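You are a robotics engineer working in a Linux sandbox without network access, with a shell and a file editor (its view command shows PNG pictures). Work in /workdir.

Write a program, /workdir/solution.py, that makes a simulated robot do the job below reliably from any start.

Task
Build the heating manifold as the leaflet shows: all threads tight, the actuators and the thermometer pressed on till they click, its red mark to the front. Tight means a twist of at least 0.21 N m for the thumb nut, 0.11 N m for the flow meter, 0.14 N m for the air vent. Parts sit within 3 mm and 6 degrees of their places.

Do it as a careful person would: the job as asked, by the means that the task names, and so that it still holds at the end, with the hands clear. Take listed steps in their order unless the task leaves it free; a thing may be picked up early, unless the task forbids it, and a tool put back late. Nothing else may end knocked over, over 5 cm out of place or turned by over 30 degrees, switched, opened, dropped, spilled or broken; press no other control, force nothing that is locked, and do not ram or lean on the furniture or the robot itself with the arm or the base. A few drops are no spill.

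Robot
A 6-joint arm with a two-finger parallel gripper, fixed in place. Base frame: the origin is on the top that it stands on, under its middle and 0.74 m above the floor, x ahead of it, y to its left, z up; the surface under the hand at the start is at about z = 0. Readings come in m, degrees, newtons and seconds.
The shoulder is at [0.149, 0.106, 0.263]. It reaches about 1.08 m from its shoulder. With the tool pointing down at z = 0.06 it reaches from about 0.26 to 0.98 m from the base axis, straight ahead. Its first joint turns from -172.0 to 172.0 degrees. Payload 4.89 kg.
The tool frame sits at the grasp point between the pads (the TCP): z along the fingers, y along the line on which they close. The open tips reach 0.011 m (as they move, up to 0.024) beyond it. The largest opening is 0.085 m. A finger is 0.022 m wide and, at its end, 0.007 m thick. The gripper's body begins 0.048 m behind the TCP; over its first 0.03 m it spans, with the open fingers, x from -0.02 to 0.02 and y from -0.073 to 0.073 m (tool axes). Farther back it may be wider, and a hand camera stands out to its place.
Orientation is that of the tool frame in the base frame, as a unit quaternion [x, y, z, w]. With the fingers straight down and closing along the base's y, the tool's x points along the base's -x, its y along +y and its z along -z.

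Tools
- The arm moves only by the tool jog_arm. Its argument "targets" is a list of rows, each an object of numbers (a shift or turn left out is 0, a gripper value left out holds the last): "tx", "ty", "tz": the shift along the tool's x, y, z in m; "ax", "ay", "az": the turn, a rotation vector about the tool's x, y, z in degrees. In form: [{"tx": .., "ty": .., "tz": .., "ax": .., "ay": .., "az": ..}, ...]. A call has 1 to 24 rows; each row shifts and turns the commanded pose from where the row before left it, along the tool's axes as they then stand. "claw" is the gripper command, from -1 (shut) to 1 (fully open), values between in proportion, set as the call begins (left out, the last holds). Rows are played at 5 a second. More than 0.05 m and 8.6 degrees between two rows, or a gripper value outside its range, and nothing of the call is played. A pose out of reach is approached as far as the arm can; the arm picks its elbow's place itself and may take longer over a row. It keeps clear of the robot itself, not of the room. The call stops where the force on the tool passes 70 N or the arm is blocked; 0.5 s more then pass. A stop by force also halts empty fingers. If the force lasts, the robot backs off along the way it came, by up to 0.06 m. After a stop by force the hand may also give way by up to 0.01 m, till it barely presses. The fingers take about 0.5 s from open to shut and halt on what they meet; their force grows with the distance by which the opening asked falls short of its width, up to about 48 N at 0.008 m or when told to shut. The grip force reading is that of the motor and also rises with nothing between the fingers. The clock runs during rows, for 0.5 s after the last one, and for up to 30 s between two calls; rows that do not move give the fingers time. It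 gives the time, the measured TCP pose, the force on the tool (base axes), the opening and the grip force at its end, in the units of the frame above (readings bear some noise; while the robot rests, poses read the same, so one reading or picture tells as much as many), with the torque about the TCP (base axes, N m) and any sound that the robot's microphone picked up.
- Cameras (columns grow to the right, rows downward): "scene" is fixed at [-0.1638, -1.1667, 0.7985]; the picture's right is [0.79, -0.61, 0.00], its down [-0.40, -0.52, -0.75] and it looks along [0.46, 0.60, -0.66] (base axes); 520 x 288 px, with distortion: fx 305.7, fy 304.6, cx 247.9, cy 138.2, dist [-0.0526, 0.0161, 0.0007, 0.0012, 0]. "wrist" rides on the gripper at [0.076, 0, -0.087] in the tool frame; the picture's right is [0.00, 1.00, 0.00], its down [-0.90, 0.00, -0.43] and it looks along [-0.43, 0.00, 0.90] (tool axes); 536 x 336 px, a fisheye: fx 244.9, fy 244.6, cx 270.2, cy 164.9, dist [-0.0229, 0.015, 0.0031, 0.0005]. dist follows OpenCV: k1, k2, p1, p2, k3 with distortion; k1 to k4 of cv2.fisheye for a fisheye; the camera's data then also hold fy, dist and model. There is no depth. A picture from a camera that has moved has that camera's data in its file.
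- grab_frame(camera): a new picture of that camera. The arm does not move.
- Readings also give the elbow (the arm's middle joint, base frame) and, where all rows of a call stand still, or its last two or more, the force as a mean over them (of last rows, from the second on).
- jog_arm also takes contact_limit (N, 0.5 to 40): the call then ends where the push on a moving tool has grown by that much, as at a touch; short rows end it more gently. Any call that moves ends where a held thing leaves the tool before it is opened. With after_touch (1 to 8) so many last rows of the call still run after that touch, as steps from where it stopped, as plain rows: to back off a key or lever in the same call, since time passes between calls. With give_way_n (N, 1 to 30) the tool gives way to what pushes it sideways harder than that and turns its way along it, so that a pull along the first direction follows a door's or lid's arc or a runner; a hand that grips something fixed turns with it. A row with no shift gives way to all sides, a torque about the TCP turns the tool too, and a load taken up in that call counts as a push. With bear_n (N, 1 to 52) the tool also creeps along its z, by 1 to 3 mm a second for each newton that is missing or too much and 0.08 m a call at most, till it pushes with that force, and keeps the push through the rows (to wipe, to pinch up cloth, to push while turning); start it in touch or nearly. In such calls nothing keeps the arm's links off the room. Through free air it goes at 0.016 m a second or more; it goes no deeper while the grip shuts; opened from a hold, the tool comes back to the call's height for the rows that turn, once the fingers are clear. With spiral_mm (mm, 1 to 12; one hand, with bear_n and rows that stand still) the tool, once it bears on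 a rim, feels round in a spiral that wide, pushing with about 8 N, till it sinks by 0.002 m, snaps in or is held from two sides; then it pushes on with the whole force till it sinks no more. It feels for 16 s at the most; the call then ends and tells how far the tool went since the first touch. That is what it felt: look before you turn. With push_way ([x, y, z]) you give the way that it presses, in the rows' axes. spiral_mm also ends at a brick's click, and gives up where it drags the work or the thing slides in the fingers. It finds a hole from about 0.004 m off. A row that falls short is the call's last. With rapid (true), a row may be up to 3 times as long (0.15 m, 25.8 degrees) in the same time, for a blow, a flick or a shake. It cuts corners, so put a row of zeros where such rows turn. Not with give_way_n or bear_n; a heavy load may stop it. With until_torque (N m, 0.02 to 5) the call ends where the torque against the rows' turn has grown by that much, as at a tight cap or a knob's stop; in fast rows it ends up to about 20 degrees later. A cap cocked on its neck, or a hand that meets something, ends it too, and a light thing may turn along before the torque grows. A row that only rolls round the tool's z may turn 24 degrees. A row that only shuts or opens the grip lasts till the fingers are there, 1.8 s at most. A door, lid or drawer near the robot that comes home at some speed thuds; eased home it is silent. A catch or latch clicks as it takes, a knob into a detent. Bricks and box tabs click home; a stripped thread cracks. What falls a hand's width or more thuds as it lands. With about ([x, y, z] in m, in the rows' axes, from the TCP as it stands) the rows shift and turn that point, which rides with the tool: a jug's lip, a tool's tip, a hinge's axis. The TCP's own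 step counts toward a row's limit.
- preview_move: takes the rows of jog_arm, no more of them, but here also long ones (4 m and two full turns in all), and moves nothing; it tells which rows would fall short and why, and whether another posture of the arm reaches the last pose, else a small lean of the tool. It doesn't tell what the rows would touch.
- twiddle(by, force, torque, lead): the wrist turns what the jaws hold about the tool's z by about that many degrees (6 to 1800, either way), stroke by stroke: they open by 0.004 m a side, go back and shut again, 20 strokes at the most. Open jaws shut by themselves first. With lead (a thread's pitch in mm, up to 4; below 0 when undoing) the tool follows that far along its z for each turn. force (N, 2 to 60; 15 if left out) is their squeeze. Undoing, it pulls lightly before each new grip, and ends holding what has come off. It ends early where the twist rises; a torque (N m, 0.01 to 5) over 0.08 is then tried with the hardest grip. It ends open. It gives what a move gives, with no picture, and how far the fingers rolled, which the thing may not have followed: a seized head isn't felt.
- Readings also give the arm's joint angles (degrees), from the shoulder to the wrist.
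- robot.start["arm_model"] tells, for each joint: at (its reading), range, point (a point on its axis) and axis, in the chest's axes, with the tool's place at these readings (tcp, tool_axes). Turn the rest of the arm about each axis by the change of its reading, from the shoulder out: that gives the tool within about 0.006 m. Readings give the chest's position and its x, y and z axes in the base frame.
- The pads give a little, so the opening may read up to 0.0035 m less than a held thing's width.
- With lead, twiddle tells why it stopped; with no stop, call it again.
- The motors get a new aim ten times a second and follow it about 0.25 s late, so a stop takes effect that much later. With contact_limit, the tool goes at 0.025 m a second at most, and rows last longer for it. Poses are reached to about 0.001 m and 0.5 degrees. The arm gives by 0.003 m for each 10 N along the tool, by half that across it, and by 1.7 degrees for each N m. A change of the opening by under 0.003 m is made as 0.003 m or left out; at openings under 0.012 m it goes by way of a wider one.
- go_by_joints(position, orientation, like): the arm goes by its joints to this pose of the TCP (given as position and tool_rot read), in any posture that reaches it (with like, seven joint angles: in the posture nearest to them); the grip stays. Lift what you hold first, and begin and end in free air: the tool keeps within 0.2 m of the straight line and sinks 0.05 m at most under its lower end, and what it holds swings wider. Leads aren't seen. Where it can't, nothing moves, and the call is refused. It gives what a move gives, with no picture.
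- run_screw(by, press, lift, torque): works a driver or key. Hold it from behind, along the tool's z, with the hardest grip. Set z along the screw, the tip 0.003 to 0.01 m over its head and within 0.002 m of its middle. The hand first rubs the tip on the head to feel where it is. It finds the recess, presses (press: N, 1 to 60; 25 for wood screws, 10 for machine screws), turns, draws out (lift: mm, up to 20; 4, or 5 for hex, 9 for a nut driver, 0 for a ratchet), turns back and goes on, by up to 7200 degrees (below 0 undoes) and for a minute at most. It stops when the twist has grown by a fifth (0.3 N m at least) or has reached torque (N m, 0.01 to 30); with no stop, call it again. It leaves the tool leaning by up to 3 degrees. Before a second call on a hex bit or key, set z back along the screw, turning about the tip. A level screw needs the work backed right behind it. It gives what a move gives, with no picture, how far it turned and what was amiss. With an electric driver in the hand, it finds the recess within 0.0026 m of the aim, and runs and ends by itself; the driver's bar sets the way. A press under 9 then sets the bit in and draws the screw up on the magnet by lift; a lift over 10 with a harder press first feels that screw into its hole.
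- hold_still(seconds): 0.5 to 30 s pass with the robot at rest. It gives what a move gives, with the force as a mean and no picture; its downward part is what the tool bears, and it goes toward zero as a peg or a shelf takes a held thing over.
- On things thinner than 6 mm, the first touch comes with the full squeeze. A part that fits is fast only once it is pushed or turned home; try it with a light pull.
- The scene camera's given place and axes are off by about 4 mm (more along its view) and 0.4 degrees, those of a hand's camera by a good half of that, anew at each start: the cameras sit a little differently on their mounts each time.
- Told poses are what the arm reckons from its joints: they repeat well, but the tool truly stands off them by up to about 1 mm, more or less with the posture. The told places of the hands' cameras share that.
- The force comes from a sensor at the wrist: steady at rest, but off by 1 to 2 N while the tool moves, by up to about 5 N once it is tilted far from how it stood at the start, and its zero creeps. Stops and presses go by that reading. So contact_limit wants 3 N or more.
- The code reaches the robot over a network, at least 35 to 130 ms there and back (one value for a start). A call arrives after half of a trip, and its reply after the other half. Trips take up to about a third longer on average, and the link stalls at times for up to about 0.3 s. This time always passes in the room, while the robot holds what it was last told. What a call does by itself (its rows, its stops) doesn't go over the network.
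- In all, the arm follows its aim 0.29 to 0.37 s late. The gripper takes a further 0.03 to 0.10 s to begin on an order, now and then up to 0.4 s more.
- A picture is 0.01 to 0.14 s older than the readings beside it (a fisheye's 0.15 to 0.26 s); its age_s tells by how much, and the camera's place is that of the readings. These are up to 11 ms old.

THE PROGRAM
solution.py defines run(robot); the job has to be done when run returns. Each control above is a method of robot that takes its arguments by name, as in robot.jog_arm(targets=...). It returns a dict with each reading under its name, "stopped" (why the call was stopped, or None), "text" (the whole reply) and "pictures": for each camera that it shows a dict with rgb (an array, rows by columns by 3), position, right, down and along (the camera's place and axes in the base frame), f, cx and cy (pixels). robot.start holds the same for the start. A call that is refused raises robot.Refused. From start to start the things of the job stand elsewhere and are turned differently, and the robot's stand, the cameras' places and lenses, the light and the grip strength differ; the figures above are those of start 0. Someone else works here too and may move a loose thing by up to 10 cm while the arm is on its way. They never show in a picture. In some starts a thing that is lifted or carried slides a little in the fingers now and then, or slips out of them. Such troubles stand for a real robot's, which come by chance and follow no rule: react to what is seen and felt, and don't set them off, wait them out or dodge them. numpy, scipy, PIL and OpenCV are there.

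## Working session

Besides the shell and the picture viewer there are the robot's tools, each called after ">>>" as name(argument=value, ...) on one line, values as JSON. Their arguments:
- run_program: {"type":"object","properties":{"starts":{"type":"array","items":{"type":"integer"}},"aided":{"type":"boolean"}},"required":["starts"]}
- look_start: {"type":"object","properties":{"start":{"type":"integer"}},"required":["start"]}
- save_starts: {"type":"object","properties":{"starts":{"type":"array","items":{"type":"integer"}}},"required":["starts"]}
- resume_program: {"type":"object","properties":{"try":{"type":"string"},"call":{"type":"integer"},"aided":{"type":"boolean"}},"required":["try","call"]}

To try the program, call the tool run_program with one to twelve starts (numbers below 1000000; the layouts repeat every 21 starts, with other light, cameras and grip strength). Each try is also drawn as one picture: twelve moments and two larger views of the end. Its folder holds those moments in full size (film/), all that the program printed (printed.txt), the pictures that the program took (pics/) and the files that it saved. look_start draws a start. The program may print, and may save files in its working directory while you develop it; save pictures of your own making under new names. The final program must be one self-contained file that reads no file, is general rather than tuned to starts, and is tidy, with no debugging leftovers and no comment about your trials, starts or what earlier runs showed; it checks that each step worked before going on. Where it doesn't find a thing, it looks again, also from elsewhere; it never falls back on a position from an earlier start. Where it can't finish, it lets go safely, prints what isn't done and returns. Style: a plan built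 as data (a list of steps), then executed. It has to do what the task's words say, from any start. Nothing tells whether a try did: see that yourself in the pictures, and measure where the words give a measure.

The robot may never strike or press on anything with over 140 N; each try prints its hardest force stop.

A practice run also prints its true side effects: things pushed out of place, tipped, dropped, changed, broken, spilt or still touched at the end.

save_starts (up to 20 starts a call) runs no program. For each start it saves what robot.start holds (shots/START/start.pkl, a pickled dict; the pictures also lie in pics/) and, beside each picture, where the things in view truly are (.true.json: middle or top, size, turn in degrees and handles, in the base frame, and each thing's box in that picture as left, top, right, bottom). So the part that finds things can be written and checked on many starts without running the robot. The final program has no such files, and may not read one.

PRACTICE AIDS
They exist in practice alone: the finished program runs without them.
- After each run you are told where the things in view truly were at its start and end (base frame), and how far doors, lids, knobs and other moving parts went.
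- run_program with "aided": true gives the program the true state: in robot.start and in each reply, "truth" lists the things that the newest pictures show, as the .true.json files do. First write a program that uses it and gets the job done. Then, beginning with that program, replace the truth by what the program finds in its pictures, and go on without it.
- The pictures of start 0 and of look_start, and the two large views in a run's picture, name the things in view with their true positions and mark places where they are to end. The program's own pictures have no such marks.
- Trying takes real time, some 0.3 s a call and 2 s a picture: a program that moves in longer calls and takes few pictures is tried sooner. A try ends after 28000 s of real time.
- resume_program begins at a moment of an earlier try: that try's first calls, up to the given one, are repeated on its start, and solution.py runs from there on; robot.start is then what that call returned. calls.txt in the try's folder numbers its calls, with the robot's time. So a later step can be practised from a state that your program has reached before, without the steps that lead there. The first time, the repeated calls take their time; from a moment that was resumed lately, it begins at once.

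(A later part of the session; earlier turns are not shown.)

>>> run_program(starts=[0,1,2,4,5,9,13,3], aided=true)

```text
start 0: the program ran to its end; ended at 1292 s after 722 calls; force stops 0; side effects: none; picture: runs/016_start0/film.png
truly, at the start (base frame, m): flow bar middle [0.318, -0.275, 0.052], turned 0.0 degrees; return bar middle [0.318, -0.195, 0.051], turned 0.0 degrees; clamp strap middle [0.237, -0.115, 0.019], turned -90.0 degrees; clamp strap middle [0.382, -0.081, 0.013], turned -64.0 degrees; lock ring middle [0.193, -0.552, 0.023], turned 102.0 degrees; adapter ring middle [0.19, -0.779, 0.018], turned -78.0 degrees; lock ring middle [0.097, -0.58, 0.011], turned -179.0 degrees; adapter ring middle [0.325, -0.863, 0.018], turned -94.0 degrees; lock ring middle [0.363, -0.782, 0.023], turned 124.0 degrees; adapter ring middle [0.436, -0.843, 0.018], turned -141.0 degrees; thumb nut middle [0.501, -0.904, 0.01], turned -91.0 degrees; thumb nut middle [0.487, -0.779, 0.02], turned 124.0 degrees; flow meter middle [0.2, -0.715, 0.05], turned -90.0 degrees; valve actuator middle [0.214, -0.907, 0.038], turned -12.0 degrees; flow meter middle [0.26, -0.715, 0.05], turned -90.0 degrees; valve actuator middle [0.313, -0.928, 0.038], turned -128.0 degrees
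truly, at the end (base frame, m): flow bar middle [0.365, -0.511, 0.058], turned -90.0 degrees; return bar middle [0.274, -0.51, 0.056], turned -90.0 degrees; clamp strap middle [0.32, -0.405, 0.075], turned -90.0 degrees; clamp strap middle [0.32, -0.635, 0.075], turned -90.0 degrees; lock ring middle [0.193, -0.552, 0.023], turned 102.0 degrees; adapter ring middle [0.19, -0.779, 0.018], turned -78.0 degrees; lock ring middle [0.097, -0.58, 0.011], turned -179.0 degrees; adapter ring middle [0.325, -0.863, 0.018], turned -94.0 degrees; lock ring middle [0.363, -0.782, 0.023], turned 124.0 degrees; adapter ring middle [0.436, -0.843, 0.018], turned -141.0 degrees; thumb nut middle [0.32, -0.635, 0.09], turned 90.0 degrees; thumb nut middle [0.32, -0.405, 0.09], turned 69.0 degrees; flow meter middle [0.365, -0.495, 0.111], turned -30.0 degrees; valve actuator middle [0.214, -0.907, 0.038], turned -12.0 degrees; flow meter middle [0.365, -0.545, 0.111], turned -148.0 degrees; valve actuator middle [0.313, -0.928, 0.038], turned -128.0 degrees
[7 #230] flow meter: it doesn't come tight
[8 #292] flow meter: it is nowhere to be seen
[8 #325] flow meter: it is nowhere to be seen
[8 #391] flow meter: it is nowhere to be seen
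[8 #424] flow meter: it is nowhere to be seen
[8 #490] flow meter: it is nowhere to be seen
[8 #523] flow meter: it is nowhere to be seen
[8 #589] flow meter: it is nowhere to be seen
[8 #622] flow meter: it is nowhere to be seen
[8 #688] flow meter: it is nowhere to be seen
[8 #721] flow meter: it is nowhere to be seen
[8 #721] Stopped: the flow meter could not be fitted. Not fitted: flow meter, lock ring, lock ring, lock ring, air vent, thermometer, adapter ring, adapter ring, adapter ring, valve actuator, valve actuator, valve actuator
[8 #723] cpu 62

start 1: the program ran to its end; ended at 1362 s after 526 calls; force stops 0; side effects: none; picture: runs/016_start1/film.png
truly, at the start (base frame, m): flow bar middle [0.318, -0.225, 0.052], turned 0.0 degrees; return bar middle [0.318, -0.145, 0.051], turned 0.0 degrees; clamp strap middle [0.237, -0.065, 0.019], turned -90.0 degrees; clamp strap middle [0.444, -0.014, 0.013], turned 22.0 degrees; lock ring middle [0.234, -0.725, 0.023], turned -136.0 degrees; adapter ring middle [0.068, -0.704, 0.006], turned -30.0 degrees; lock ring middle [0.126, -0.51, 0.015], turned -56.0 degrees; adapter ring middle [0.48, -0.858, 0.018], turned -86.0 degrees; lock ring middle [0.35, -0.712, 0.023], turned -12.0 degrees; adapter ring middle [0.405, -0.787, 0.018], turned 175.0 degrees; thumb nut middle [0.489, -0.791, 0.02], turned -58.0 degrees; thumb nut middle [0.322, -0.788, 0.02], turned -85.0 degrees; flow meter middle [0.2, -0.665, 0.05], turned -90.0 degrees; valve actuator middle [0.23, -0.87, 0.038], turned -90.0 degrees; flow meter middle [0.26, -0.665, 0.05], turned -90.0 degrees; valve actuator middle [0.32, -0.87, 0.038], turned -90.0 degrees
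truly, at the end (base frame, m): flow bar middle [0.364, -0.46, 0.058], turned -90.0 degrees; return bar middle [0.275, -0.459, 0.056], turned -90.0 degrees; clamp strap middle [0.32, -0.354, 0.075], turned -90.0 degrees; clamp strap middle [0.32, -0.584, 0.075], turned -90.0 degrees; lock ring middle [0.365, -0.444, 0.089], turned -120.0 degrees; adapter ring middle [0.202, -0.503, 0.018], turned 168.0 degrees; lock ring middle [0.364, -0.544, 0.089], turned 106.0 degrees; adapter ring middle [0.275, -0.494, 0.084], turned -86.0 degrees; lock ring middle [0.364, -0.494, 0.089], turned -15.0 degrees; adapter ring middle [0.275, -0.444, 0.084], turned -64.0 degrees; thumb nut middle [0.319, -0.354, 0.09], turned -108.0 degrees; thumb nut middle [0.32, -0.584, 0.09], turned 45.0 degrees; flow meter middle [0.364, -0.444, 0.111], turned -27.0 degrees; valve actuator middle [0.23, -0.87, 0.038], turned -90.0 degrees; flow meter middle [0.365, -0.544, 0.111], turned -27.0 degrees; valve actuator middle [0.32, -0.87, 0.038], turned -90.0 degrees
[13 #346] mark None
[15 #373] adapter ring: it slipped out of the fingers
[16 #404] adapter ring: there is none that the hand can get at
[16 #410] adapter ring: there is none that the hand can get at
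[16 #431] adapter ring: there is none that the hand can get at
[16 #438] adapter ring: there is none that the hand can get at
[16 #460] adapter ring: there is none that the hand can get at
[16 #467] adapter ring: there is none that the hand can get at
[16 #489] adapter ring: there is none that the hand can get at
[16 #496] adapter ring: there is none that the hand can get at
[16 #518] adapter ring: there is none that the hand can get at
[16 #525] adapter ring: there is none that the hand can get at
[16 #525] Stopped: the adapter ring could not be fitted. Not fitted: adapter ring, valve actuator, valve actuator, valve actuator
[16 #527] cpu 51

start 2: the program ran to its end; ended at 1449 s after 576 calls; force stops 0; side effects: none; picture: runs/016_start2/film.png
truly, at the start (base frame, m): flow bar middle [0.318, -0.175, 0.052], turned 0.0 degrees; return bar middle [0.318, -0.095, 0.051], turned 0.0 degrees; clamp strap middle [0.237, -0.015, 0.019], turned -90.0 degrees; clamp strap middle [0.471, 0.0, 0.013], turned 143.0 degrees; lock ring middle [0.155, -0.587, 0.023], turned 48.0 degrees; adapter ring middle [0.139, -0.748, 0.014], turned -104.0 degrees; lock ring middle [0.118, -0.685, 0.011], turned 163.0 degrees; adapter ring middle [0.34, -0.705, 0.018], turned 167.0 degrees; lock ring middle [0.469, -0.682, 0.023], turned 18.0 degrees; adapter ring middle [0.41, -0.747, 0.018], turned -90.0 degrees; thumb nut middle [0.477, -0.802, 0.02], turned 72.0 degrees; thumb nut middle [0.469, -0.735, 0.02], turned 25.0 degrees; flow meter middle [0.2, -0.615, 0.05], turned -90.0 degrees; valve actuator middle [0.23, -0.82, 0.038], turned -90.0 degrees; flow meter middle [0.26, -0.615, 0.05], turned -90.0 degrees; valve actuator middle [0.32,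 -0.82, 0.038], turned -90.0 degrees
truly, at the end (base frame, m): flow bar middle [0.365, -0.411, 0.058], turned -90.0 degrees; return bar middle [0.275, -0.41, 0.056], turned -90.0 degrees; clamp strap middle [0.32, -0.305, 0.075], turned -91.0 degrees; clamp strap middle [0.321, -0.536, 0.075], turned 90.0 degrees; lock ring middle [0.365, -0.395, 0.089], turned 108.0 degrees; lock ring middle [0.365, -0.445, 0.089], turned -167.0 degrees; lock ring middle [0.366, -0.495, 0.089], turned 33.0 degrees; thumb nut middle [0.32, -0.305, 0.09], turned 25.0 degrees; thumb nut middle [0.32, -0.535, 0.09], turned 145.0 degrees; valve actuator middle [0.275, -0.445, 0.107], turned -89.0 degrees; flow meter middle [0.365, -0.445, 0.111], turned 61.0 degrees; valve actuator middle [0.275, -0.495, 0.107], turned -89.0 degrees; flow meter middle [0.365, -0.495, 0.111], turned -69.0 degrees; valve actuator middle [0.275, -0.395, 0.107], turned -90.0 degrees; air vent middle [0.275, -0.345, 0.109], turned 6.0 degrees; thermometer middle [0.365, -0.345, 0.093], turned -90.0 degrees
[6 #201] flow meter: it doesn't come tight
[13 #423] mark None
[19 #577] cpu 44

start 4: the program ran to its end; ended at 552 s after 270 calls; force stops 0; side effects: none; picture: runs/016_start4/film.png
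truly, at the start (base frame, m): flow bar middle [0.318, -0.275, 0.052], turned 0.0 degrees; return bar middle [0.318, -0.195, 0.051], turned 0.0 degrees; clamp strap middle [0.237, -0.115, 0.019], turned -90.0 degrees; clamp strap middle [0.431, -0.09, 0.013], turned -130.0 degrees; lock ring middle [0.136, -0.59, 0.017], turned 144.0 degrees; adapter ring middle [0.146, -0.768, 0.017], turned 35.0 degrees; lock ring middle [0.236, -0.848, 0.023], turned -167.0 degrees; adapter ring middle [0.32, -0.847, 0.018], turned -90.0 degrees; lock ring middle [0.307, -0.773, 0.023], turned 97.0 degrees; adapter ring middle [0.448, -0.842, 0.018], turned 131.0 degrees; thumb nut middle [0.386, -0.78, 0.02], turned -90.0 degrees; thumb nut middle [0.501, -0.745, 0.013], turned -74.0 degrees; flow meter middle [0.2, -0.715, 0.05], turned -90.0 degrees; valve actuator middle [0.23, -0.92, 0.038], turned -90.0 degrees; flow meter middle [0.26, -0.715, 0.05], turned -90.0 degrees; valve actuator middle [0.309, -0.925, 0.038], turned 157.0 degrees
truly, at the end (base frame, m): flow bar middle [0.364, -0.511, 0.058], turned -90.0 degrees; return bar middle [0.274, -0.511, 0.057], turned -90.0 degrees; clamp strap middle [0.319, -0.405, 0.075], turned -90.0 degrees; clamp strap middle [0.32, -0.635, 0.076], turned -90.0 degrees; lock ring middle [0.136, -0.59, 0.017], turned 144.0 degrees; adapter ring middle [0.137, -0.768, 0.013], turned 32.0 degrees; lock ring middle [0.236, -0.848, 0.023], turned -167.0 degrees; adapter ring middle [0.32, -0.847, 0.018], turned -90.0 degrees; lock ring middle [0.307, -0.773, 0.023], turned 97.0 degrees; adapter ring middle [0.448, -0.842, 0.018], turned 131.0 degrees; thumb nut middle [0.32, -0.405, 0.09], turned -109.0 degrees; thumb nut middle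 [0.501, -0.745, 0.013], turned -75.0 degrees; flow meter middle [0.2, -0.715, 0.05], turned -90.0 degrees; valve actuator middle [0.23, -0.92, 0.038], turned -90.0 degrees; flow meter middle [0.26, -0.715, 0.05], turned -90.0 degrees; valve actuator middle [0.309, -0.925, 0.038], turned 157.0 degrees
[3 #99] clamp strap: the fingers missed it
[5 #149] thumb nut: there is none that the hand can get at
[5 #155] thumb nut: there is none that the hand can get at
[5 #177] thumb nut: there is none that the hand can get at
[5 #184] thumb nut: there is none that the hand can get at
[5 #206] thumb nut: there is none that the hand can get at
[5 #212] thumb nut: there is none that the hand can get at
[5 #234] thumb nut: there is none that the hand can get at
[5 #241] thumb nut: there is none that the hand can get at
[5 #263] thumb nut: there is none that the hand can get at
[5 #269] thumb nut: there is none that the hand can get at
[5 #269] Stopped: the thumb nut could not be fitted. Not fitted: thumb nut, flow meter, flow meter, flow meter, lock ring, lock ring, lock ring, air vent, thermometer, adapter ring, adapter ring, adapter ring, valve actuator, valve actuator, valve actuator
[5 #271] cpu 71

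start 5: the program ran to its end; ended at 1425 s after 531 calls; force stops 0; side effects: none; picture: runs/016_start5/film.png
truly, at the start (base frame, m): flow bar middle [0.318, -0.225, 0.052], turned 0.0 degrees; return bar middle [0.318, -0.145, 0.051], turned 0.0 degrees; clamp strap middle [0.237, -0.065, 0.019], turned -90.0 degrees; clamp strap middle [0.442, -0.029, 0.013], turned 26.0 degrees; lock ring middle [0.107, -0.552, 0.011], turned 92.0 degrees; adapter ring middle [0.171, -0.743, 0.018], turned 145.0 degrees; lock ring middle [0.192, -0.57, 0.023], turned 13.0 degrees; adapter ring middle [0.376, -0.727, 0.018], turned 128.0 degrees; lock ring middle [0.292, -0.764, 0.023], turned 160.0 degrees; adapter ring middle [0.41, -0.797, 0.018], turned -90.0 degrees; thumb nut middle [0.499, -0.763, 0.013], turned 103.0 degrees; thumb nut middle [0.504, -0.719, 0.012], turned 111.0 degrees; flow meter middle [0.2, -0.665, 0.05], turned -90.0 degrees; valve actuator middle [0.23, -0.87, 0.038], turned -90.0 degrees; flow meter middle [0.26, -0.665, 0.05], turned -90.0 degrees; valve actuator middle [0.306, -0.882, 0.038], turned 134.0 degrees
truly, at the end (base frame, m): flow bar middle [0.364, -0.46, 0.058], turned -90.0 degrees; return bar middle [0.274, -0.459, 0.056], turned -90.0 degrees; clamp strap middle [0.319, -0.355, 0.075], turned -90.0 degrees; clamp strap middle [0.32, -0.585, 0.075], turned -90.0 degrees; lock ring middle [0.365, -0.494, 0.089], turned 122.0 degrees; lock ring middle [0.365, -0.445, 0.089], turned 33.0 degrees; lock ring middle [0.364, -0.544, 0.089], turned -152.0 degrees; thumb nut middle [0.319, -0.354, 0.09], turned -63.0 degrees; thumb nut middle [0.32, -0.584, 0.09], turned -51.0 degrees; flow meter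 middle [0.364, -0.445, 0.111], turned 77.0 degrees; valve actuator middle [0.274, -0.444, 0.107], turned -74.0 degrees; flow meter middle [0.364, -0.545, 0.111], turned 62.0 degrees; valve actuator middle [0.274, -0.494, 0.107], turned 132.0 degrees; flow meter middle [0.364, -0.495, 0.111], turned 36.0 degrees; valve actuator middle [0.274, -0.544, 0.107], turned -104.0 degrees; air vent middle [0.274, -0.394, 0.109], turned 2.0 degrees
[13 #390] mark -0.2
[19 #532] cpu 45

start 9: the program ran to its end; ended at 1357 s after 485 calls; force stops 0; side effects: none; picture: runs/016_start9/film.png
truly, at the start (base frame, m): flow bar middle [0.419, 0.03, 0.052], turned 45.0 degrees; return bar middle [0.362, 0.087, 0.051], turned 45.0 degrees; clamp strap middle [0.378, -0.192, 0.013], turned 99.0 degrees; clamp strap middle [0.329, 0.209, 0.013], turned -153.0 degrees; lock ring middle [0.549, -0.329, 0.023], turned 82.0 degrees; adapter ring middle [0.73, -0.506, 0.018], turned -29.0 degrees; lock ring middle [0.615, -0.437, 0.011], turned 24.0 degrees; adapter ring middle [0.773, -0.35, 0.018], turned -58.0 degrees; lock ring middle [1.039, -0.326, 0.015], turned 88.0 degrees; adapter ring middle [0.919, -0.235, 0.018], turned -151.0 degrees; thumb nut middle [0.825, -0.295, 0.02], turned 129.0 degrees; thumb nut middle [0.875, -0.202, 0.02], turned -135.0 degrees; flow meter middle [0.647, -0.364, 0.05], turned -45.0 degrees; valve actuator middle [0.813, -0.488, 0.038], turned -45.0 degrees; flow meter middle [0.689, -0.322, 0.05], turned -45.0 degrees; valve actuator middle [0.877, -0.424, 0.038], turned -45.0 degrees
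truly, at the end (base frame, m): flow bar middle [0.618, -0.101, 0.058], turned -45.0 degrees; return bar middle [0.555, -0.166, 0.056], turned -45.0 degrees; clamp strap middle [0.512, -0.06, 0.075], turned 135.0 degrees; clamp strap middle [0.675, -0.222, 0.075], turned 135.0 degrees; lock ring middle [0.643, -0.126, 0.089], turned 112.0 degrees; lock ring middle [0.608, -0.09, 0.089], turned 69.0 degrees; lock ring middle [0.677, -0.161, 0.089], turned 79.0 degrees; thumb nut middle [0.512, -0.059, 0.09], turned 117.0 degrees; thumb nut middle [0.675, -0.222, 0.09], turned 25.0 degrees; flow meter middle [0.643, -0.126, 0.111], turned -127.0 degrees; valve actuator middle [0.579, -0.19, 0.107], turned 61.0 degrees; flow meter middle [0.607, -0.09, 0.111], turned 124.0 degrees; valve actuator middle [0.615, -0.226, 0.107], turned -45.0 degrees; flow meter middle [0.678, -0.161, 0.111], turned 91.0 degrees; valve actuator middle [0.544, -0.155, 0.107], turned -45.0 degrees; air vent middle [0.509, -0.119, 0.109], turned -1.0 degrees
[13 #336] mark None
[19 #486] cpu 32

start 13: the program ran to its end; ended at 1301 s after 469 calls; force stops 0; side effects: none; picture: runs/016_start13/film.png
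truly, at the start (base frame, m): flow bar middle [0.318, -0.275, 0.052], turned 0.0 degrees; return bar middle [0.318, -0.195, 0.051], turned 0.0 degrees; clamp strap middle [0.099, -0.357, 0.013], turned -114.0 degrees; clamp strap middle [0.286, -0.064, 0.013], turned -78.0 degrees; lock ring middle [0.134, -0.698, 0.011], turned -141.0 degrees; adapter ring middle [0.176, -0.573, 0.018], turned 126.0 degrees; lock ring middle [0.166, -0.447, 0.023], turned 123.0 degrees; adapter ring middle [0.483, -0.851, 0.018], turned -79.0 degrees; lock ring middle [0.409, -0.846, 0.023], turned -179.0 degrees; adapter ring middle [0.302, -0.853, 0.018], turned -49.0 degrees; thumb nut middle [0.386, -0.78, 0.02], turned -90.0 degrees; thumb nut middle [0.474, -0.772, 0.02], turned 15.0 degrees; flow meter middle [0.2, -0.715, 0.05], turned -90.0 degrees; valve actuator middle [0.226, -0.93, 0.038], turned -30.0 degrees; flow meter middle [0.26, -0.715, 0.05], turned -90.0 degrees; valve actuator middle [0.32, -0.92, 0.038], turned -90.0 degrees
truly, at the end (base frame, m): flow bar middle [0.365, -0.51, 0.058], turned -90.0 degrees; return bar middle [0.275, -0.51, 0.056], turned -90.0 degrees; clamp strap middle [0.32, -0.634, 0.075], turned -90.0 degrees; clamp strap middle [0.32, -0.404, 0.075], turned -89.0 degrees; lock ring middle [0.365, -0.544, 0.089], turned -96.0 degrees; lock ring middle [0.365, -0.494, 0.089], turned 153.0 degrees; lock ring middle [0.365, -0.594, 0.089], turned -74.0 degrees; thumb nut middle [0.32, -0.404, 0.09], turned -106.0 degrees; thumb nut middle [0.32, -0.634, 0.09], turned 128.0 degrees; flow meter middle [0.365, -0.494, 0.111], turned 77.0 degrees; valve actuator middle [0.275, -0.494, 0.107], turned -30.0 degrees; flow meter middle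 [0.365, -0.594, 0.111], turned 43.0 degrees; valve actuator middle [0.275, -0.544, 0.107], turned -89.0 degrees; flow meter middle [0.365, -0.544, 0.111], turned -11.0 degrees; valve actuator middle [0.275, -0.594, 0.107], turned -93.0 degrees; air vent middle [0.274, -0.444, 0.109], turned 17.0 degrees
[13 #321] mark None
[19 #470] cpu 28

start 3: the program ran to its end; ended at 1184 s after 652 calls; force stops 0; side effects: none; picture: runs/016_start3/film.png
truly, at the start (base frame, m): flow bar middle [0.318, -0.275, 0.052], turned 0.0 degrees; return bar middle [0.318, -0.195, 0.051], turned 0.0 degrees; clamp strap middle [0.237, -0.115, 0.019], turned -90.0 degrees; clamp strap middle [0.451, -0.098, 0.013], turned 160.0 degrees; lock ring middle [0.116, -0.558, 0.015], turned 93.0 degrees; adapter ring middle [0.063, -0.821, 0.006], turned 137.0 degrees; lock ring middle [0.125, -0.905, 0.011], turned 152.0 degrees; adapter ring middle [0.432, -0.84, 0.018], turned 145.0 degrees; lock ring middle [0.284, -0.865, 0.023], turned -14.0 degrees; adapter ring middle [0.489, -0.917, 0.018], turned -22.0 degrees; thumb nut middle [0.375, -0.764, 0.02], turned -29.0 degrees; thumb nut middle [0.315, -0.781, 0.02], turned 1.0 degrees; flow meter middle [0.2, -0.715, 0.05], turned -90.0 degrees; valve actuator middle [0.23, -0.92, 0.038], turned -90.0 degrees; flow meter middle [0.26, -0.715, 0.05], turned -90.0 degrees; valve actuator middle [0.32, -0.92, 0.038], turned -90.0 degrees
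truly, at the end (base frame, m): flow bar middle [0.364, -0.51, 0.058], turned -90.0 degrees; return bar middle [0.274, -0.51, 0.056], turned -90.0 degrees; clamp strap middle [0.319, -0.404, 0.075], turned -90.0 degrees; clamp strap middle [0.319, -0.635, 0.075], turned 90.0 degrees; lock ring middle [0.116, -0.558, 0.015], turned 93.0 degrees; adapter ring middle [0.063, -0.821, 0.006], turned 137.0 degrees; lock ring middle [0.125, -0.905, 0.011], turned 152.0 degrees; adapter ring middle [0.432, -0.84, 0.018], turned 145.0 degrees; lock ring middle [0.284, -0.865, 0.023], turned -14.0 degrees; adapter ring middle [0.489, -0.917, 0.018], turned -22.0 degrees; thumb nut middle [0.32, -0.634, 0.09], turned 35.0 degrees; thumb nut middle [0.319, -0.404, 0.09], turned 116.0 degrees; flow meter middle [0.365, -0.494, 0.111], turned 75.0 degrees; valve actuator middle [0.23, -0.92, 0.038], turned -90.0 degrees; flow meter middle [0.364, -0.544, 0.111], turned 62.0 degrees; valve actuator middle [0.32, -0.92, 0.038], turned -90.0 degrees
[8 #216] flow meter: it doesn't come tight
[8 #255] flow meter: it is nowhere to be seen
[8 #288] flow meter: it is nowhere to be seen
[8 #354] flow meter: it is nowhere to be seen
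[8 #387] flow meter: it is nowhere to be seen
[8 #453] flow meter: it is nowhere to be seen
[8 #486] flow meter: it is nowhere to be seen
[8 #552] flow meter: it is nowhere to be seen
[8 #585] flow meter: it is nowhere to be seen
[8 #651] flow meter: it is nowhere to be seen
[8 #651] Stopped: the flow meter could not be fitted. Not fitted: flow meter, lock ring, lock ring, lock ring, air vent, thermometer, adapter ring, adapter ring, adapter ring, valve actuator, valve actuator, valve actuator
[8 #653] cpu 56
```

```bash
cd /workdir; ls; wc -l src/*.py; cat dev/mk.sh; cat dev/lg.sh
```

```text
__pycache__
dev
pics
runs
shots
solution.py
src
start0
v
   12 src/00_head.py
  237 src/10_geometry.py
  109 src/20_models.py
   24 src/25_plan.py
  338 src/30_vision.py
  205 src/35_bench.py
  203 src/40_arm.py
  180 src/50_planning.py
  377 src/60_job.py
 1685 total
#!/bin/sh
cd /workdir; for f in src/*.py "$@"; do cat $f; printf '\n\n'; done > solution.py
#!/bin/sh
# lg.sh run_start from to : compact log
awk -v a=$2 -v b=$3 '{ if ($1 ~ /^#/) n=substr($1,2)+0; if (n>=a && n<=b) print }' /workdir/runs/$1/log.txt | grep -v "survey>look_at" | sed 's/>follow//; s/\.0\([],]\)/\1/g; s/-0\([],]\)/0\1/g; s/, /,/g; s/the commanded pose is now the measured one//' | cut -c1-${4:-200}
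```

```bash
cd /workdir; cat src/60_job.py
```

```text
# ---------------------------------------------------------------- the job

LOOKOUTS = ((450, -300, 480), (300, -550, 480), (550, 50, 480), (400, 350, 480))
SURVEYS = ((90, ((0, 420), (0, 220), (-150, -20), (-150, -300), (70, -300))),
           (180, ((100, -450), (-200, -450), (-280, -150), (0, -120), (-250, 250), (100, 400))))
HOVER = 18.0
ATTEMPTS = 10


class Job:
    def __init__(self, robot):
        self.arm, self.bench = Arm(robot), None
        self.held, self.in_hand, self.width = None, None, None
        self.setbacks = Counter()

    # ---- getting about and looking around

    def travel(self, goal, opening=None):
        arm, bench = self.arm, self.bench
        body = Body(max(arm.opening, opening or 0), apply(self.in_hand, self.held.kind.skin[::3]) if self.held else None)
        for margin in (15, 5):
            ways = routes(arm.aim, goal, body, bench.crowd(without=[self.held]), apply(bench.kit, -40 * X), margin, 30 if self.held else 46)
            for poses in itertools.islice(ways, 0, 12, 3):
                if arm.can_follow(poses):
                    return arm.follow(poses, opening)
        bench.barred.append(goal)
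        raise NoWay("there is no clear way")

    def look_at(self, point, distance, bearing):
        """A view of a point in a list, which is empty if the camera can't get there."""
        for T in itertools.islice(vantages(point, distance, bearing, self.bench.crowd()), 4):
            with contextlib.suppress(NoWay):
                self.travel(T, 0)
                return [self.arm.look()]
        return []

    def look_around(self, point, distance):
        bearing = heading(self.arm.aim[:3, 0])
        return self.look_at(point, distance, bearing) + self.look_at(point, distance, bearing + 100)

    def find_kit(self):
        """Finds the plate from high up and measures it from close by. Returns the close views."""
        arm = self.arm
        arm.swing_to(max(arm.reply["joint angles"][0], -80))
        arm.follow(glide(arm.aim, raised(arm.aim, 400)), opening=0, rest=0)
        for lookout in LOOKOUTS:
            arm.follow(glide(arm.aim, rolled(np.array(lookout, float), -Z, 0)))
            rough = find_plate([arm.look()])
            if rough is None or not in_reach(rolled(apply(rough, Z * 340), -Z, 0)):
                continue
            arm.follow(glide(arm.aim, rolled(apply(rough, Z * 340), -Z, -45)))
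            kit = find_plate([arm.look()])
            if kit is not None and np.linalg.norm(kit[:3, 3] - rough[:3, 3]) < 40:
                break
        else:
            raise Setback("the base plate is nowhere to be seen")
        arm.follow(glide(arm.aim, rolled(apply(kit, Z * 150), -Z, -135)))
        views = [arm.look()]
        for roll in (-45, 45, 135):
            arm.roll_to(roll)
            views.append(arm.look())
        sighting = Sighting(views, PLATE, kit, Crowd(ROBOT_STAND), most=4)
        kit = max((sighting.fit(T, (8, 8, 0, 0, 0, 3), (10, 6, 3)) for T in both_ways(PLATE, [kit])), key=sighting.score)
        kit, arm.mount = calibrate(views, kit)
        arm.gains, self.bench = white_balance(views, kit), Bench(kit)
        for view in views:
            view.rebalance(arm.gains)
        return views

    def survey(self, wanted, views=()):
        """Looks over the table, and again from elsewhere, till the wanted parts are known."""
        bench = self.bench
        for bearing, spots in SURVEYS:
            bench.things = [thing for thing in bench.things if thing.seated or thing.kind not in wanted or thing.score > SURE]
            views = list(views) + sum((self.look_at(apply(bench.kit, (x, y, 20)), 330, heading(bench.kit[:3, 0]) + bearing) for x, y in spots), [])
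            bench.search(views, wanted)
            if not bench.missing(wanted):
                return

    def find_again(self, step, thing, point, views):
        """Looks for a part on its seat and around a point. If it doesn't show, it is no longer counted as known."""
        bench = self.bench
        if not bench.sits(thing, self.stations(step), views, LIKELY):
            bench.things.remove(thing)
            x, y = apply(inverse(bench.kit), point)[:2]
            bench.search(views, {thing.kind: PARTS[thing.kind]}, ((x - 200, x + 200), (y - 200, y + 200)))

    # ---- taking and putting

    def placing(self, step, thing, in_hand, width, roll):
        """The cost and the tool pose for bringing a part to its halt with a given hold, or (None, None)."""
        if angle_between(in_hand[:3, 2], -Z) > step.kind.most_lean + (3 if self.held else 0):
            return None, None
        places = [shifted(self.seat(step), Z * step.halt) @ spin for spin in spins(step.kind.symmetry)]
        return plan_placing(thing, in_hand, width, places, step.entry - step.halt + HOVER, self.bench, -60 if isinstance(step.finish, Screw) else roll)

    def cost_of_use(self, step, thing, grip):
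        """What it takes to go on with a hold: setting the part in place, or else putting it down to take it anew."""
        cost = self.placing(step, thing, inverse(grip.tool), grip.width, 0)[0]
        return cost if cost is not None else next((cost for cost, _ in rests_for(thing.kind, grip.tool)), None)

    def approach(self, step, thing):
        """Brings the open hand before a part and makes sure of how that lies. Returns the grasp, or None if there is none."""
        arm, bench, views = self.arm, self.bench, []
        for _ in range(8):
            grasp = plan_grasp(thing, bench, arm.aim, functools.partial(self.cost_of_use, step, thing))
            before = grasp and grasp.tool @ pose(-Z * STAND_OFF)
            if len(views) < 2 and (grasp is None or views and thing.tilt > 10):
                views += self.look_at(thing.middle, 175, heading(arm.aim[:3, 0]) + 100 * len(views))
            elif grasp is None:
                return None
            elif views and alike(arm.aim, before, 10, 20):
                if not alike(arm.aim, before, 2, 2) or abs(arm.opening - grasp.opening) > 2:
                    arm.follow(glide(arm.aim, before), grasp.opening)
                return grasp
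            else:
                with contextlib.suppress(NoWay):
                    self.travel(before, grasp.opening)
                    views.append(arm.look())
            if views and not bench.refresh(thing, views):
                views = self.look_around(thing.middle, 260)
                if not bench.refresh(thing, views):
                    self.find_again(step, thing, thing.middle, views)
                    raise Setback("it isn't where it was")
        return None

    def take(self, thing, grasp):
        arm, self.width = self.arm, grasp.grip.width
        tips = apply(grasp.tool, Body(self.width).fingers)
        low = np.min(tips[:, 2] - self.bench.supports.tops(tips, tips[:, 2].min() + 2)) < 4
        short = arm.advance(grasp.tool, grasp.tool[:3, 2], 8, 3 * low)
        if short < 3:
            if low or short > 1:  # the tips reach farther as they close
                arm.back_off(2)
            arm.claw(self.width - thing.kind.squeeze)
        if not arm.holds(self.width):
            arm.claw(grasp.opening)
            arm.withdraw(grasp.tool @ pose(-Z * STAND_OFF))
            raise Missed("the fingers missed it")
        self.held, self.in_hand = thing, pose((inverse(arm.T) @ grasp.tool)[:3, 3] * (1, 0, 1)) @ inverse(grasp.grip.tool)
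        lift = (grasp.lifted - grasp.tool)[:3, 3]
        if thing.seated and arm.feel_to(shifted(arm.aim, lift), limit=12):
            self.let_go(30)
            raise Setback("it is stuck on its seat")
        elif not thing.seated:
            arm.follow([shifted(arm.aim, lift * share) for share in (0.2, 0.5, 1)], rest=0)
        thing.seated = False
        self.check_grip()

    def fetch(self, step):
        for thing in self.bench.loose(step.kind):
            grasp = self.approach(step, thing)
            if grasp is not None:
                return self.take(thing, grasp)
        raise Missed("there is none that the hand can get at")

    def let_go(self, lift):
        here = self.arm.T
        self.held.T, self.held = here @ self.in_hand, None
        self.arm.claw(self.width + 8)
        self.arm.withdraw(shifted(here, Z * lift))

    def put_down(self, step):
        """Puts the held part on a free place, as upright as may be."""
        thing = self.held
        places = plan_resting(thing, self.in_hand, self.width, self.bench, self.arm.aim, functools.partial(self.cost_of_use, step, thing))
        for T in itertools.islice(places, 4):
            with contextlib.suppress(NoWay):
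                self.travel(shifted(T, Z * 20))
                self.check_grip()
                self.arm.feel_to(shifted(T, -Z * 12))
                self.let_go(30)
                if thing.tilt < 65 and 0 in thing.kind.rests:
                    thing.T = self.bench.resting(thing.kind, pose(thing.T[:3, 3], swing(thing.T[:3, 2], Z) @ thing.T[:3, :3]))
                return
        raise Setback("there is no place to put it down")

    def check_grip(self):
        if not self.arm.grips():
            raise Setback("it slipped in the fingers")
        self.width = self.width if self.arm.holds(self.width) else self.arm.opening + 0.5

    def check_hold(self, view):
        """Corrects the part's pose in the hand from a picture."""
        self.check_grip()
        kind = self.held.kind
        T = fit_held(view, kind, view.tool @ self.in_hand, tip_reach(self.width))
        marked = toward_mark(view, T) if kind is THERMOMETER else None
        self.in_hand = inverse(view.tool) @ (T if marked is None else marked)

    def check_host(self, step, view):
        """Corrects the pose of what a part goes onto from a picture."""
        host, others = self.host(step), self.bench.crowd(without=[self.host(step), self.held], floor=False)
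        others = Crowd(others.solids + placed(self.held.kind.solids, view.tool @ self.in_hand))
        sighting = Sighting([view], host.kind, host.T, others)
        self.bench.move_manifold(sighting.fit(host.T, (1.5, 1.5, 0, 0, 0, 0.5), (4, 2.5)) @ inverse(host.T))

    def insert(self, step):
        """Brings the held part over its seat and down to its halt. False if that can't be done with this hold."""
        arm, depth = self.arm, step.entry - step.halt
        for looks in range(4):
            goal = self.placing(step, self.held, self.in_hand, self.width, roll_of(arm.aim))[1]
            if goal is None:
                return False
            hover = shifted(goal, Z * (depth + HOVER))
            if looks and alike(arm.aim, hover, 3, 5):
                break
            self.travel(hover)
            view = arm.look()
            self.check_hold(view)
            self.check_host(step, view)
        if arm.advance(goal, -Z, depth + 3.5, 4, self.in_hand[:3, 3]) > 3.5:
            arm.press(10, spiral_mm=3)
            arm.feel_to(shifted(arm.aim, Z * (goal[2, 3] - 4 - arm.aim[2, 3])))
        self.check_grip()
        if arm.T[2, 3] - goal[2, 3] > 3.5:
            arm.withdraw(shifted(arm.T, Z * (hover[2, 3] - arm.T[2, 3])))
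            raise Jammed("it doesn't go in")
        self.held.T, self.held.seated = goal @ self.in_hand, True
        return True

    # ---- making fast

    def reach_down(self, point, opening, roll):
        """Comes straight down till the finger tips are at a point. Returns how far above it a touch stopped them."""
        goal = rolled(point + Z * tip_reach(opening), -Z, roll)
        self.travel(shifted(goal, Z * 35), opening)
        return self.arm.advance(goal, -Z, 14)

    def screw(self, step, thing):
        arm, (width, low, _) = self.arm, thing.kind.hold
        if self.held:
            tips = apply(inverse(self.in_hand), Z * tip_reach(self.width))
            if angle_between(self.in_hand[:3, 2], -Z) > 4 or np.linalg.norm(tips[:2]) > 2 or tips[2] > low + 3:
                self.let_go(35)
        risen = np.clip((thing.T - self.seat(step))[2, 3], 0, step.halt)
        if not self.held and self.reach_down(apply(self.seat(step), Z * (risen + low + 1)), width + 10, -60) > 3:
            arm.withdraw(shifted(arm.T, Z * 35))
            raise Loose("the fingers met something")
        self.held = None
        for _ in range(math.ceil(step.halt / step.finish.lead / 2.5) + 1):
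            text = arm.twiddle(by=900, force=15, torque=step.finish.torque, lead=step.finish.lead)["text"]
            if "stopped" in text:
                break
        arm.claw(width + 10)
        arm.withdraw(shifted(arm.T, Z * 50))
        if "rose to the torque" not in text:
            raise Loose("it doesn't come tight")

    def press(self, step, thing):
        arm = self.arm
        if self.held:
            arm.press(20)
            self.let_go(45)
        if "snap" not in arm.sounds:
            self.reach_down(apply(self.seat(step), Z * thing.kind.skin[:, 2].max()), 0, roll_of(arm.aim))
            above = shifted(arm.T, Z * 35)
            for force in step.finish.forces:
                if "snap" not in arm.sounds:
                    arm.press(force)
            arm.withdraw(above)
        if "snap" not in arm.sounds:
            raise Loose("it doesn't click")

    def confirm(self, step, thing):
        """Makes sure by eye that a part is on its seat."""
        home = min((self.seat(step) @ spin for spin in spins(step.kind.symmetry)), key=lambda T: -T[:3, 0] @ thing.T[:3, 0])
        bench, point = self.bench, home[:3, 3]
        if not (bench.sits(thing, [home], [self.arm.look()], LIKELY - 0.05) or bench.sits(thing, [home], self.look_around(point, 220), LIKELY - 0.1)):
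            thing.seated = True
            raise Loose("it isn't on its seat")
        thing.T = thing.T if step.kind.long else home
        bench.mark_fitted(thing)

    # ---- the steps

    def host(self, step):
        return next(thing for thing in [self.bench.plate] + self.bench.things if thing.kind is step.host)

    def seat(self, step):
        return self.host(step).T @ step.seat

    def stations(self, step):
        """Poses of a part on its way from its halt to its seat."""
        return [shifted(self.seat(step), Z * height) for height in np.linspace(step.halt, 0, math.ceil(step.halt / 3) + 1)]

    def attempt(self, step):
        """One go at a step. False if the part had to be put down first."""
        if not self.held and not self.bench.loose(step.kind):
            self.survey({step.kind: PARTS[step.kind]})
        thing = self.held or next(iter(self.bench.loose(step.kind)), None)
        if thing is None:
            raise Missed("it is nowhere to be seen")
        if not thing.seated or self.due(Loose) or step.kind is THERMOMETER and not self.setbacks[Loose]:
            if not self.held:
                self.fetch(step)
            thing = self.held
            if self.due(Jammed) or not self.insert(step):
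                self.put_down(step)
                return False
        if isinstance(step.finish, Screw):
            self.screw(step, thing)
        elif isinstance(step.finish, Press):
            self.press(step, thing)
        elif self.held:
            self.let_go(step.entry + HOVER + 10)
        self.confirm(step, thing)
        return True

    def due(self, trouble):
        """Whether a trouble has come twice since it was last seen to, so that another way is called for."""
        twice = self.setbacks[trouble] >= 2
        if twice:
            del self.setbacks[trouble]
        return twice

    def recover(self, step):
        """Takes stock after a setback."""
        arm, bench = self.arm, self.bench
        if self.held:
            arm.follow([arm.aim] * 3)
            if arm.grips():
                return self.check_grip()
            thing, self.held = self.held, None
            point = apply(arm.T @ self.in_hand, thing.kind.middle) * (1, 1, 0)
            arm.claw(self.width + 6)
            arm.withdraw(shifted(arm.T, Z * 25))
            self.find_again(step, thing, point, self.look_around(point, 290))
        elif self.due(Missed):
            bench.things = [thing for thing in bench.things if thing.fitted or thing.seated]
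            self.survey(PARTS)
        for thing in bench.loose(step.kind):
            if thing.seated and self.setbacks[Loose]:
                self.find_again(step, thing, thing.middle, self.look_around(thing.middle, 220))

    def do(self, step):
        """Tries a step till it is done."""
        self.setbacks.clear()
        self.arm.sounds, self.bench.barred, upset = "", [], False
        for _ in range(ATTEMPTS):
            try:
                if upset:
                    self.recover(step)
                upset = False
                if self.attempt(step):
                    return
            except Setback as setback:
                print(f"{step.kind.name}: {setback}")
                self.setbacks[type(setback)] += 1
                upset = True
        raise Setback(f"the {step.kind.name} could not be fitted")

    def stand_clear(self, step):
        """Sets down what is held and lifts the hand away."""
        arm = self.arm
        with contextlib.suppress(Setback):
            if self.held:
                self.put_down(step)
        with contextlib.suppress(Setback):
            if self.held:
                arm.feel_to(shifted(arm.aim, -Z * arm.aim[2, 3]), step=5)
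                self.let_go(30)
        with contextlib.suppress(Setback):
            arm.follow(glide(arm.aim, shifted(arm.aim, Z * 40)))
            arm.follow(glide(arm.aim, raised(arm.aim, 260)))


def run(robot):
    job, left = Job(robot), list(PLAN)
    try:
        job.survey(PARTS, job.find_kit())
        while left:
            job.do(left[0])
            left.pop(0)
    except (Setback, OutOfTime, robot.Refused) as trouble:
        print(f"Stopped: {trouble}. Not fitted:", ", ".join(step.kind.name for step in left))
    job.stand_clear(left[0] if left else None)
```

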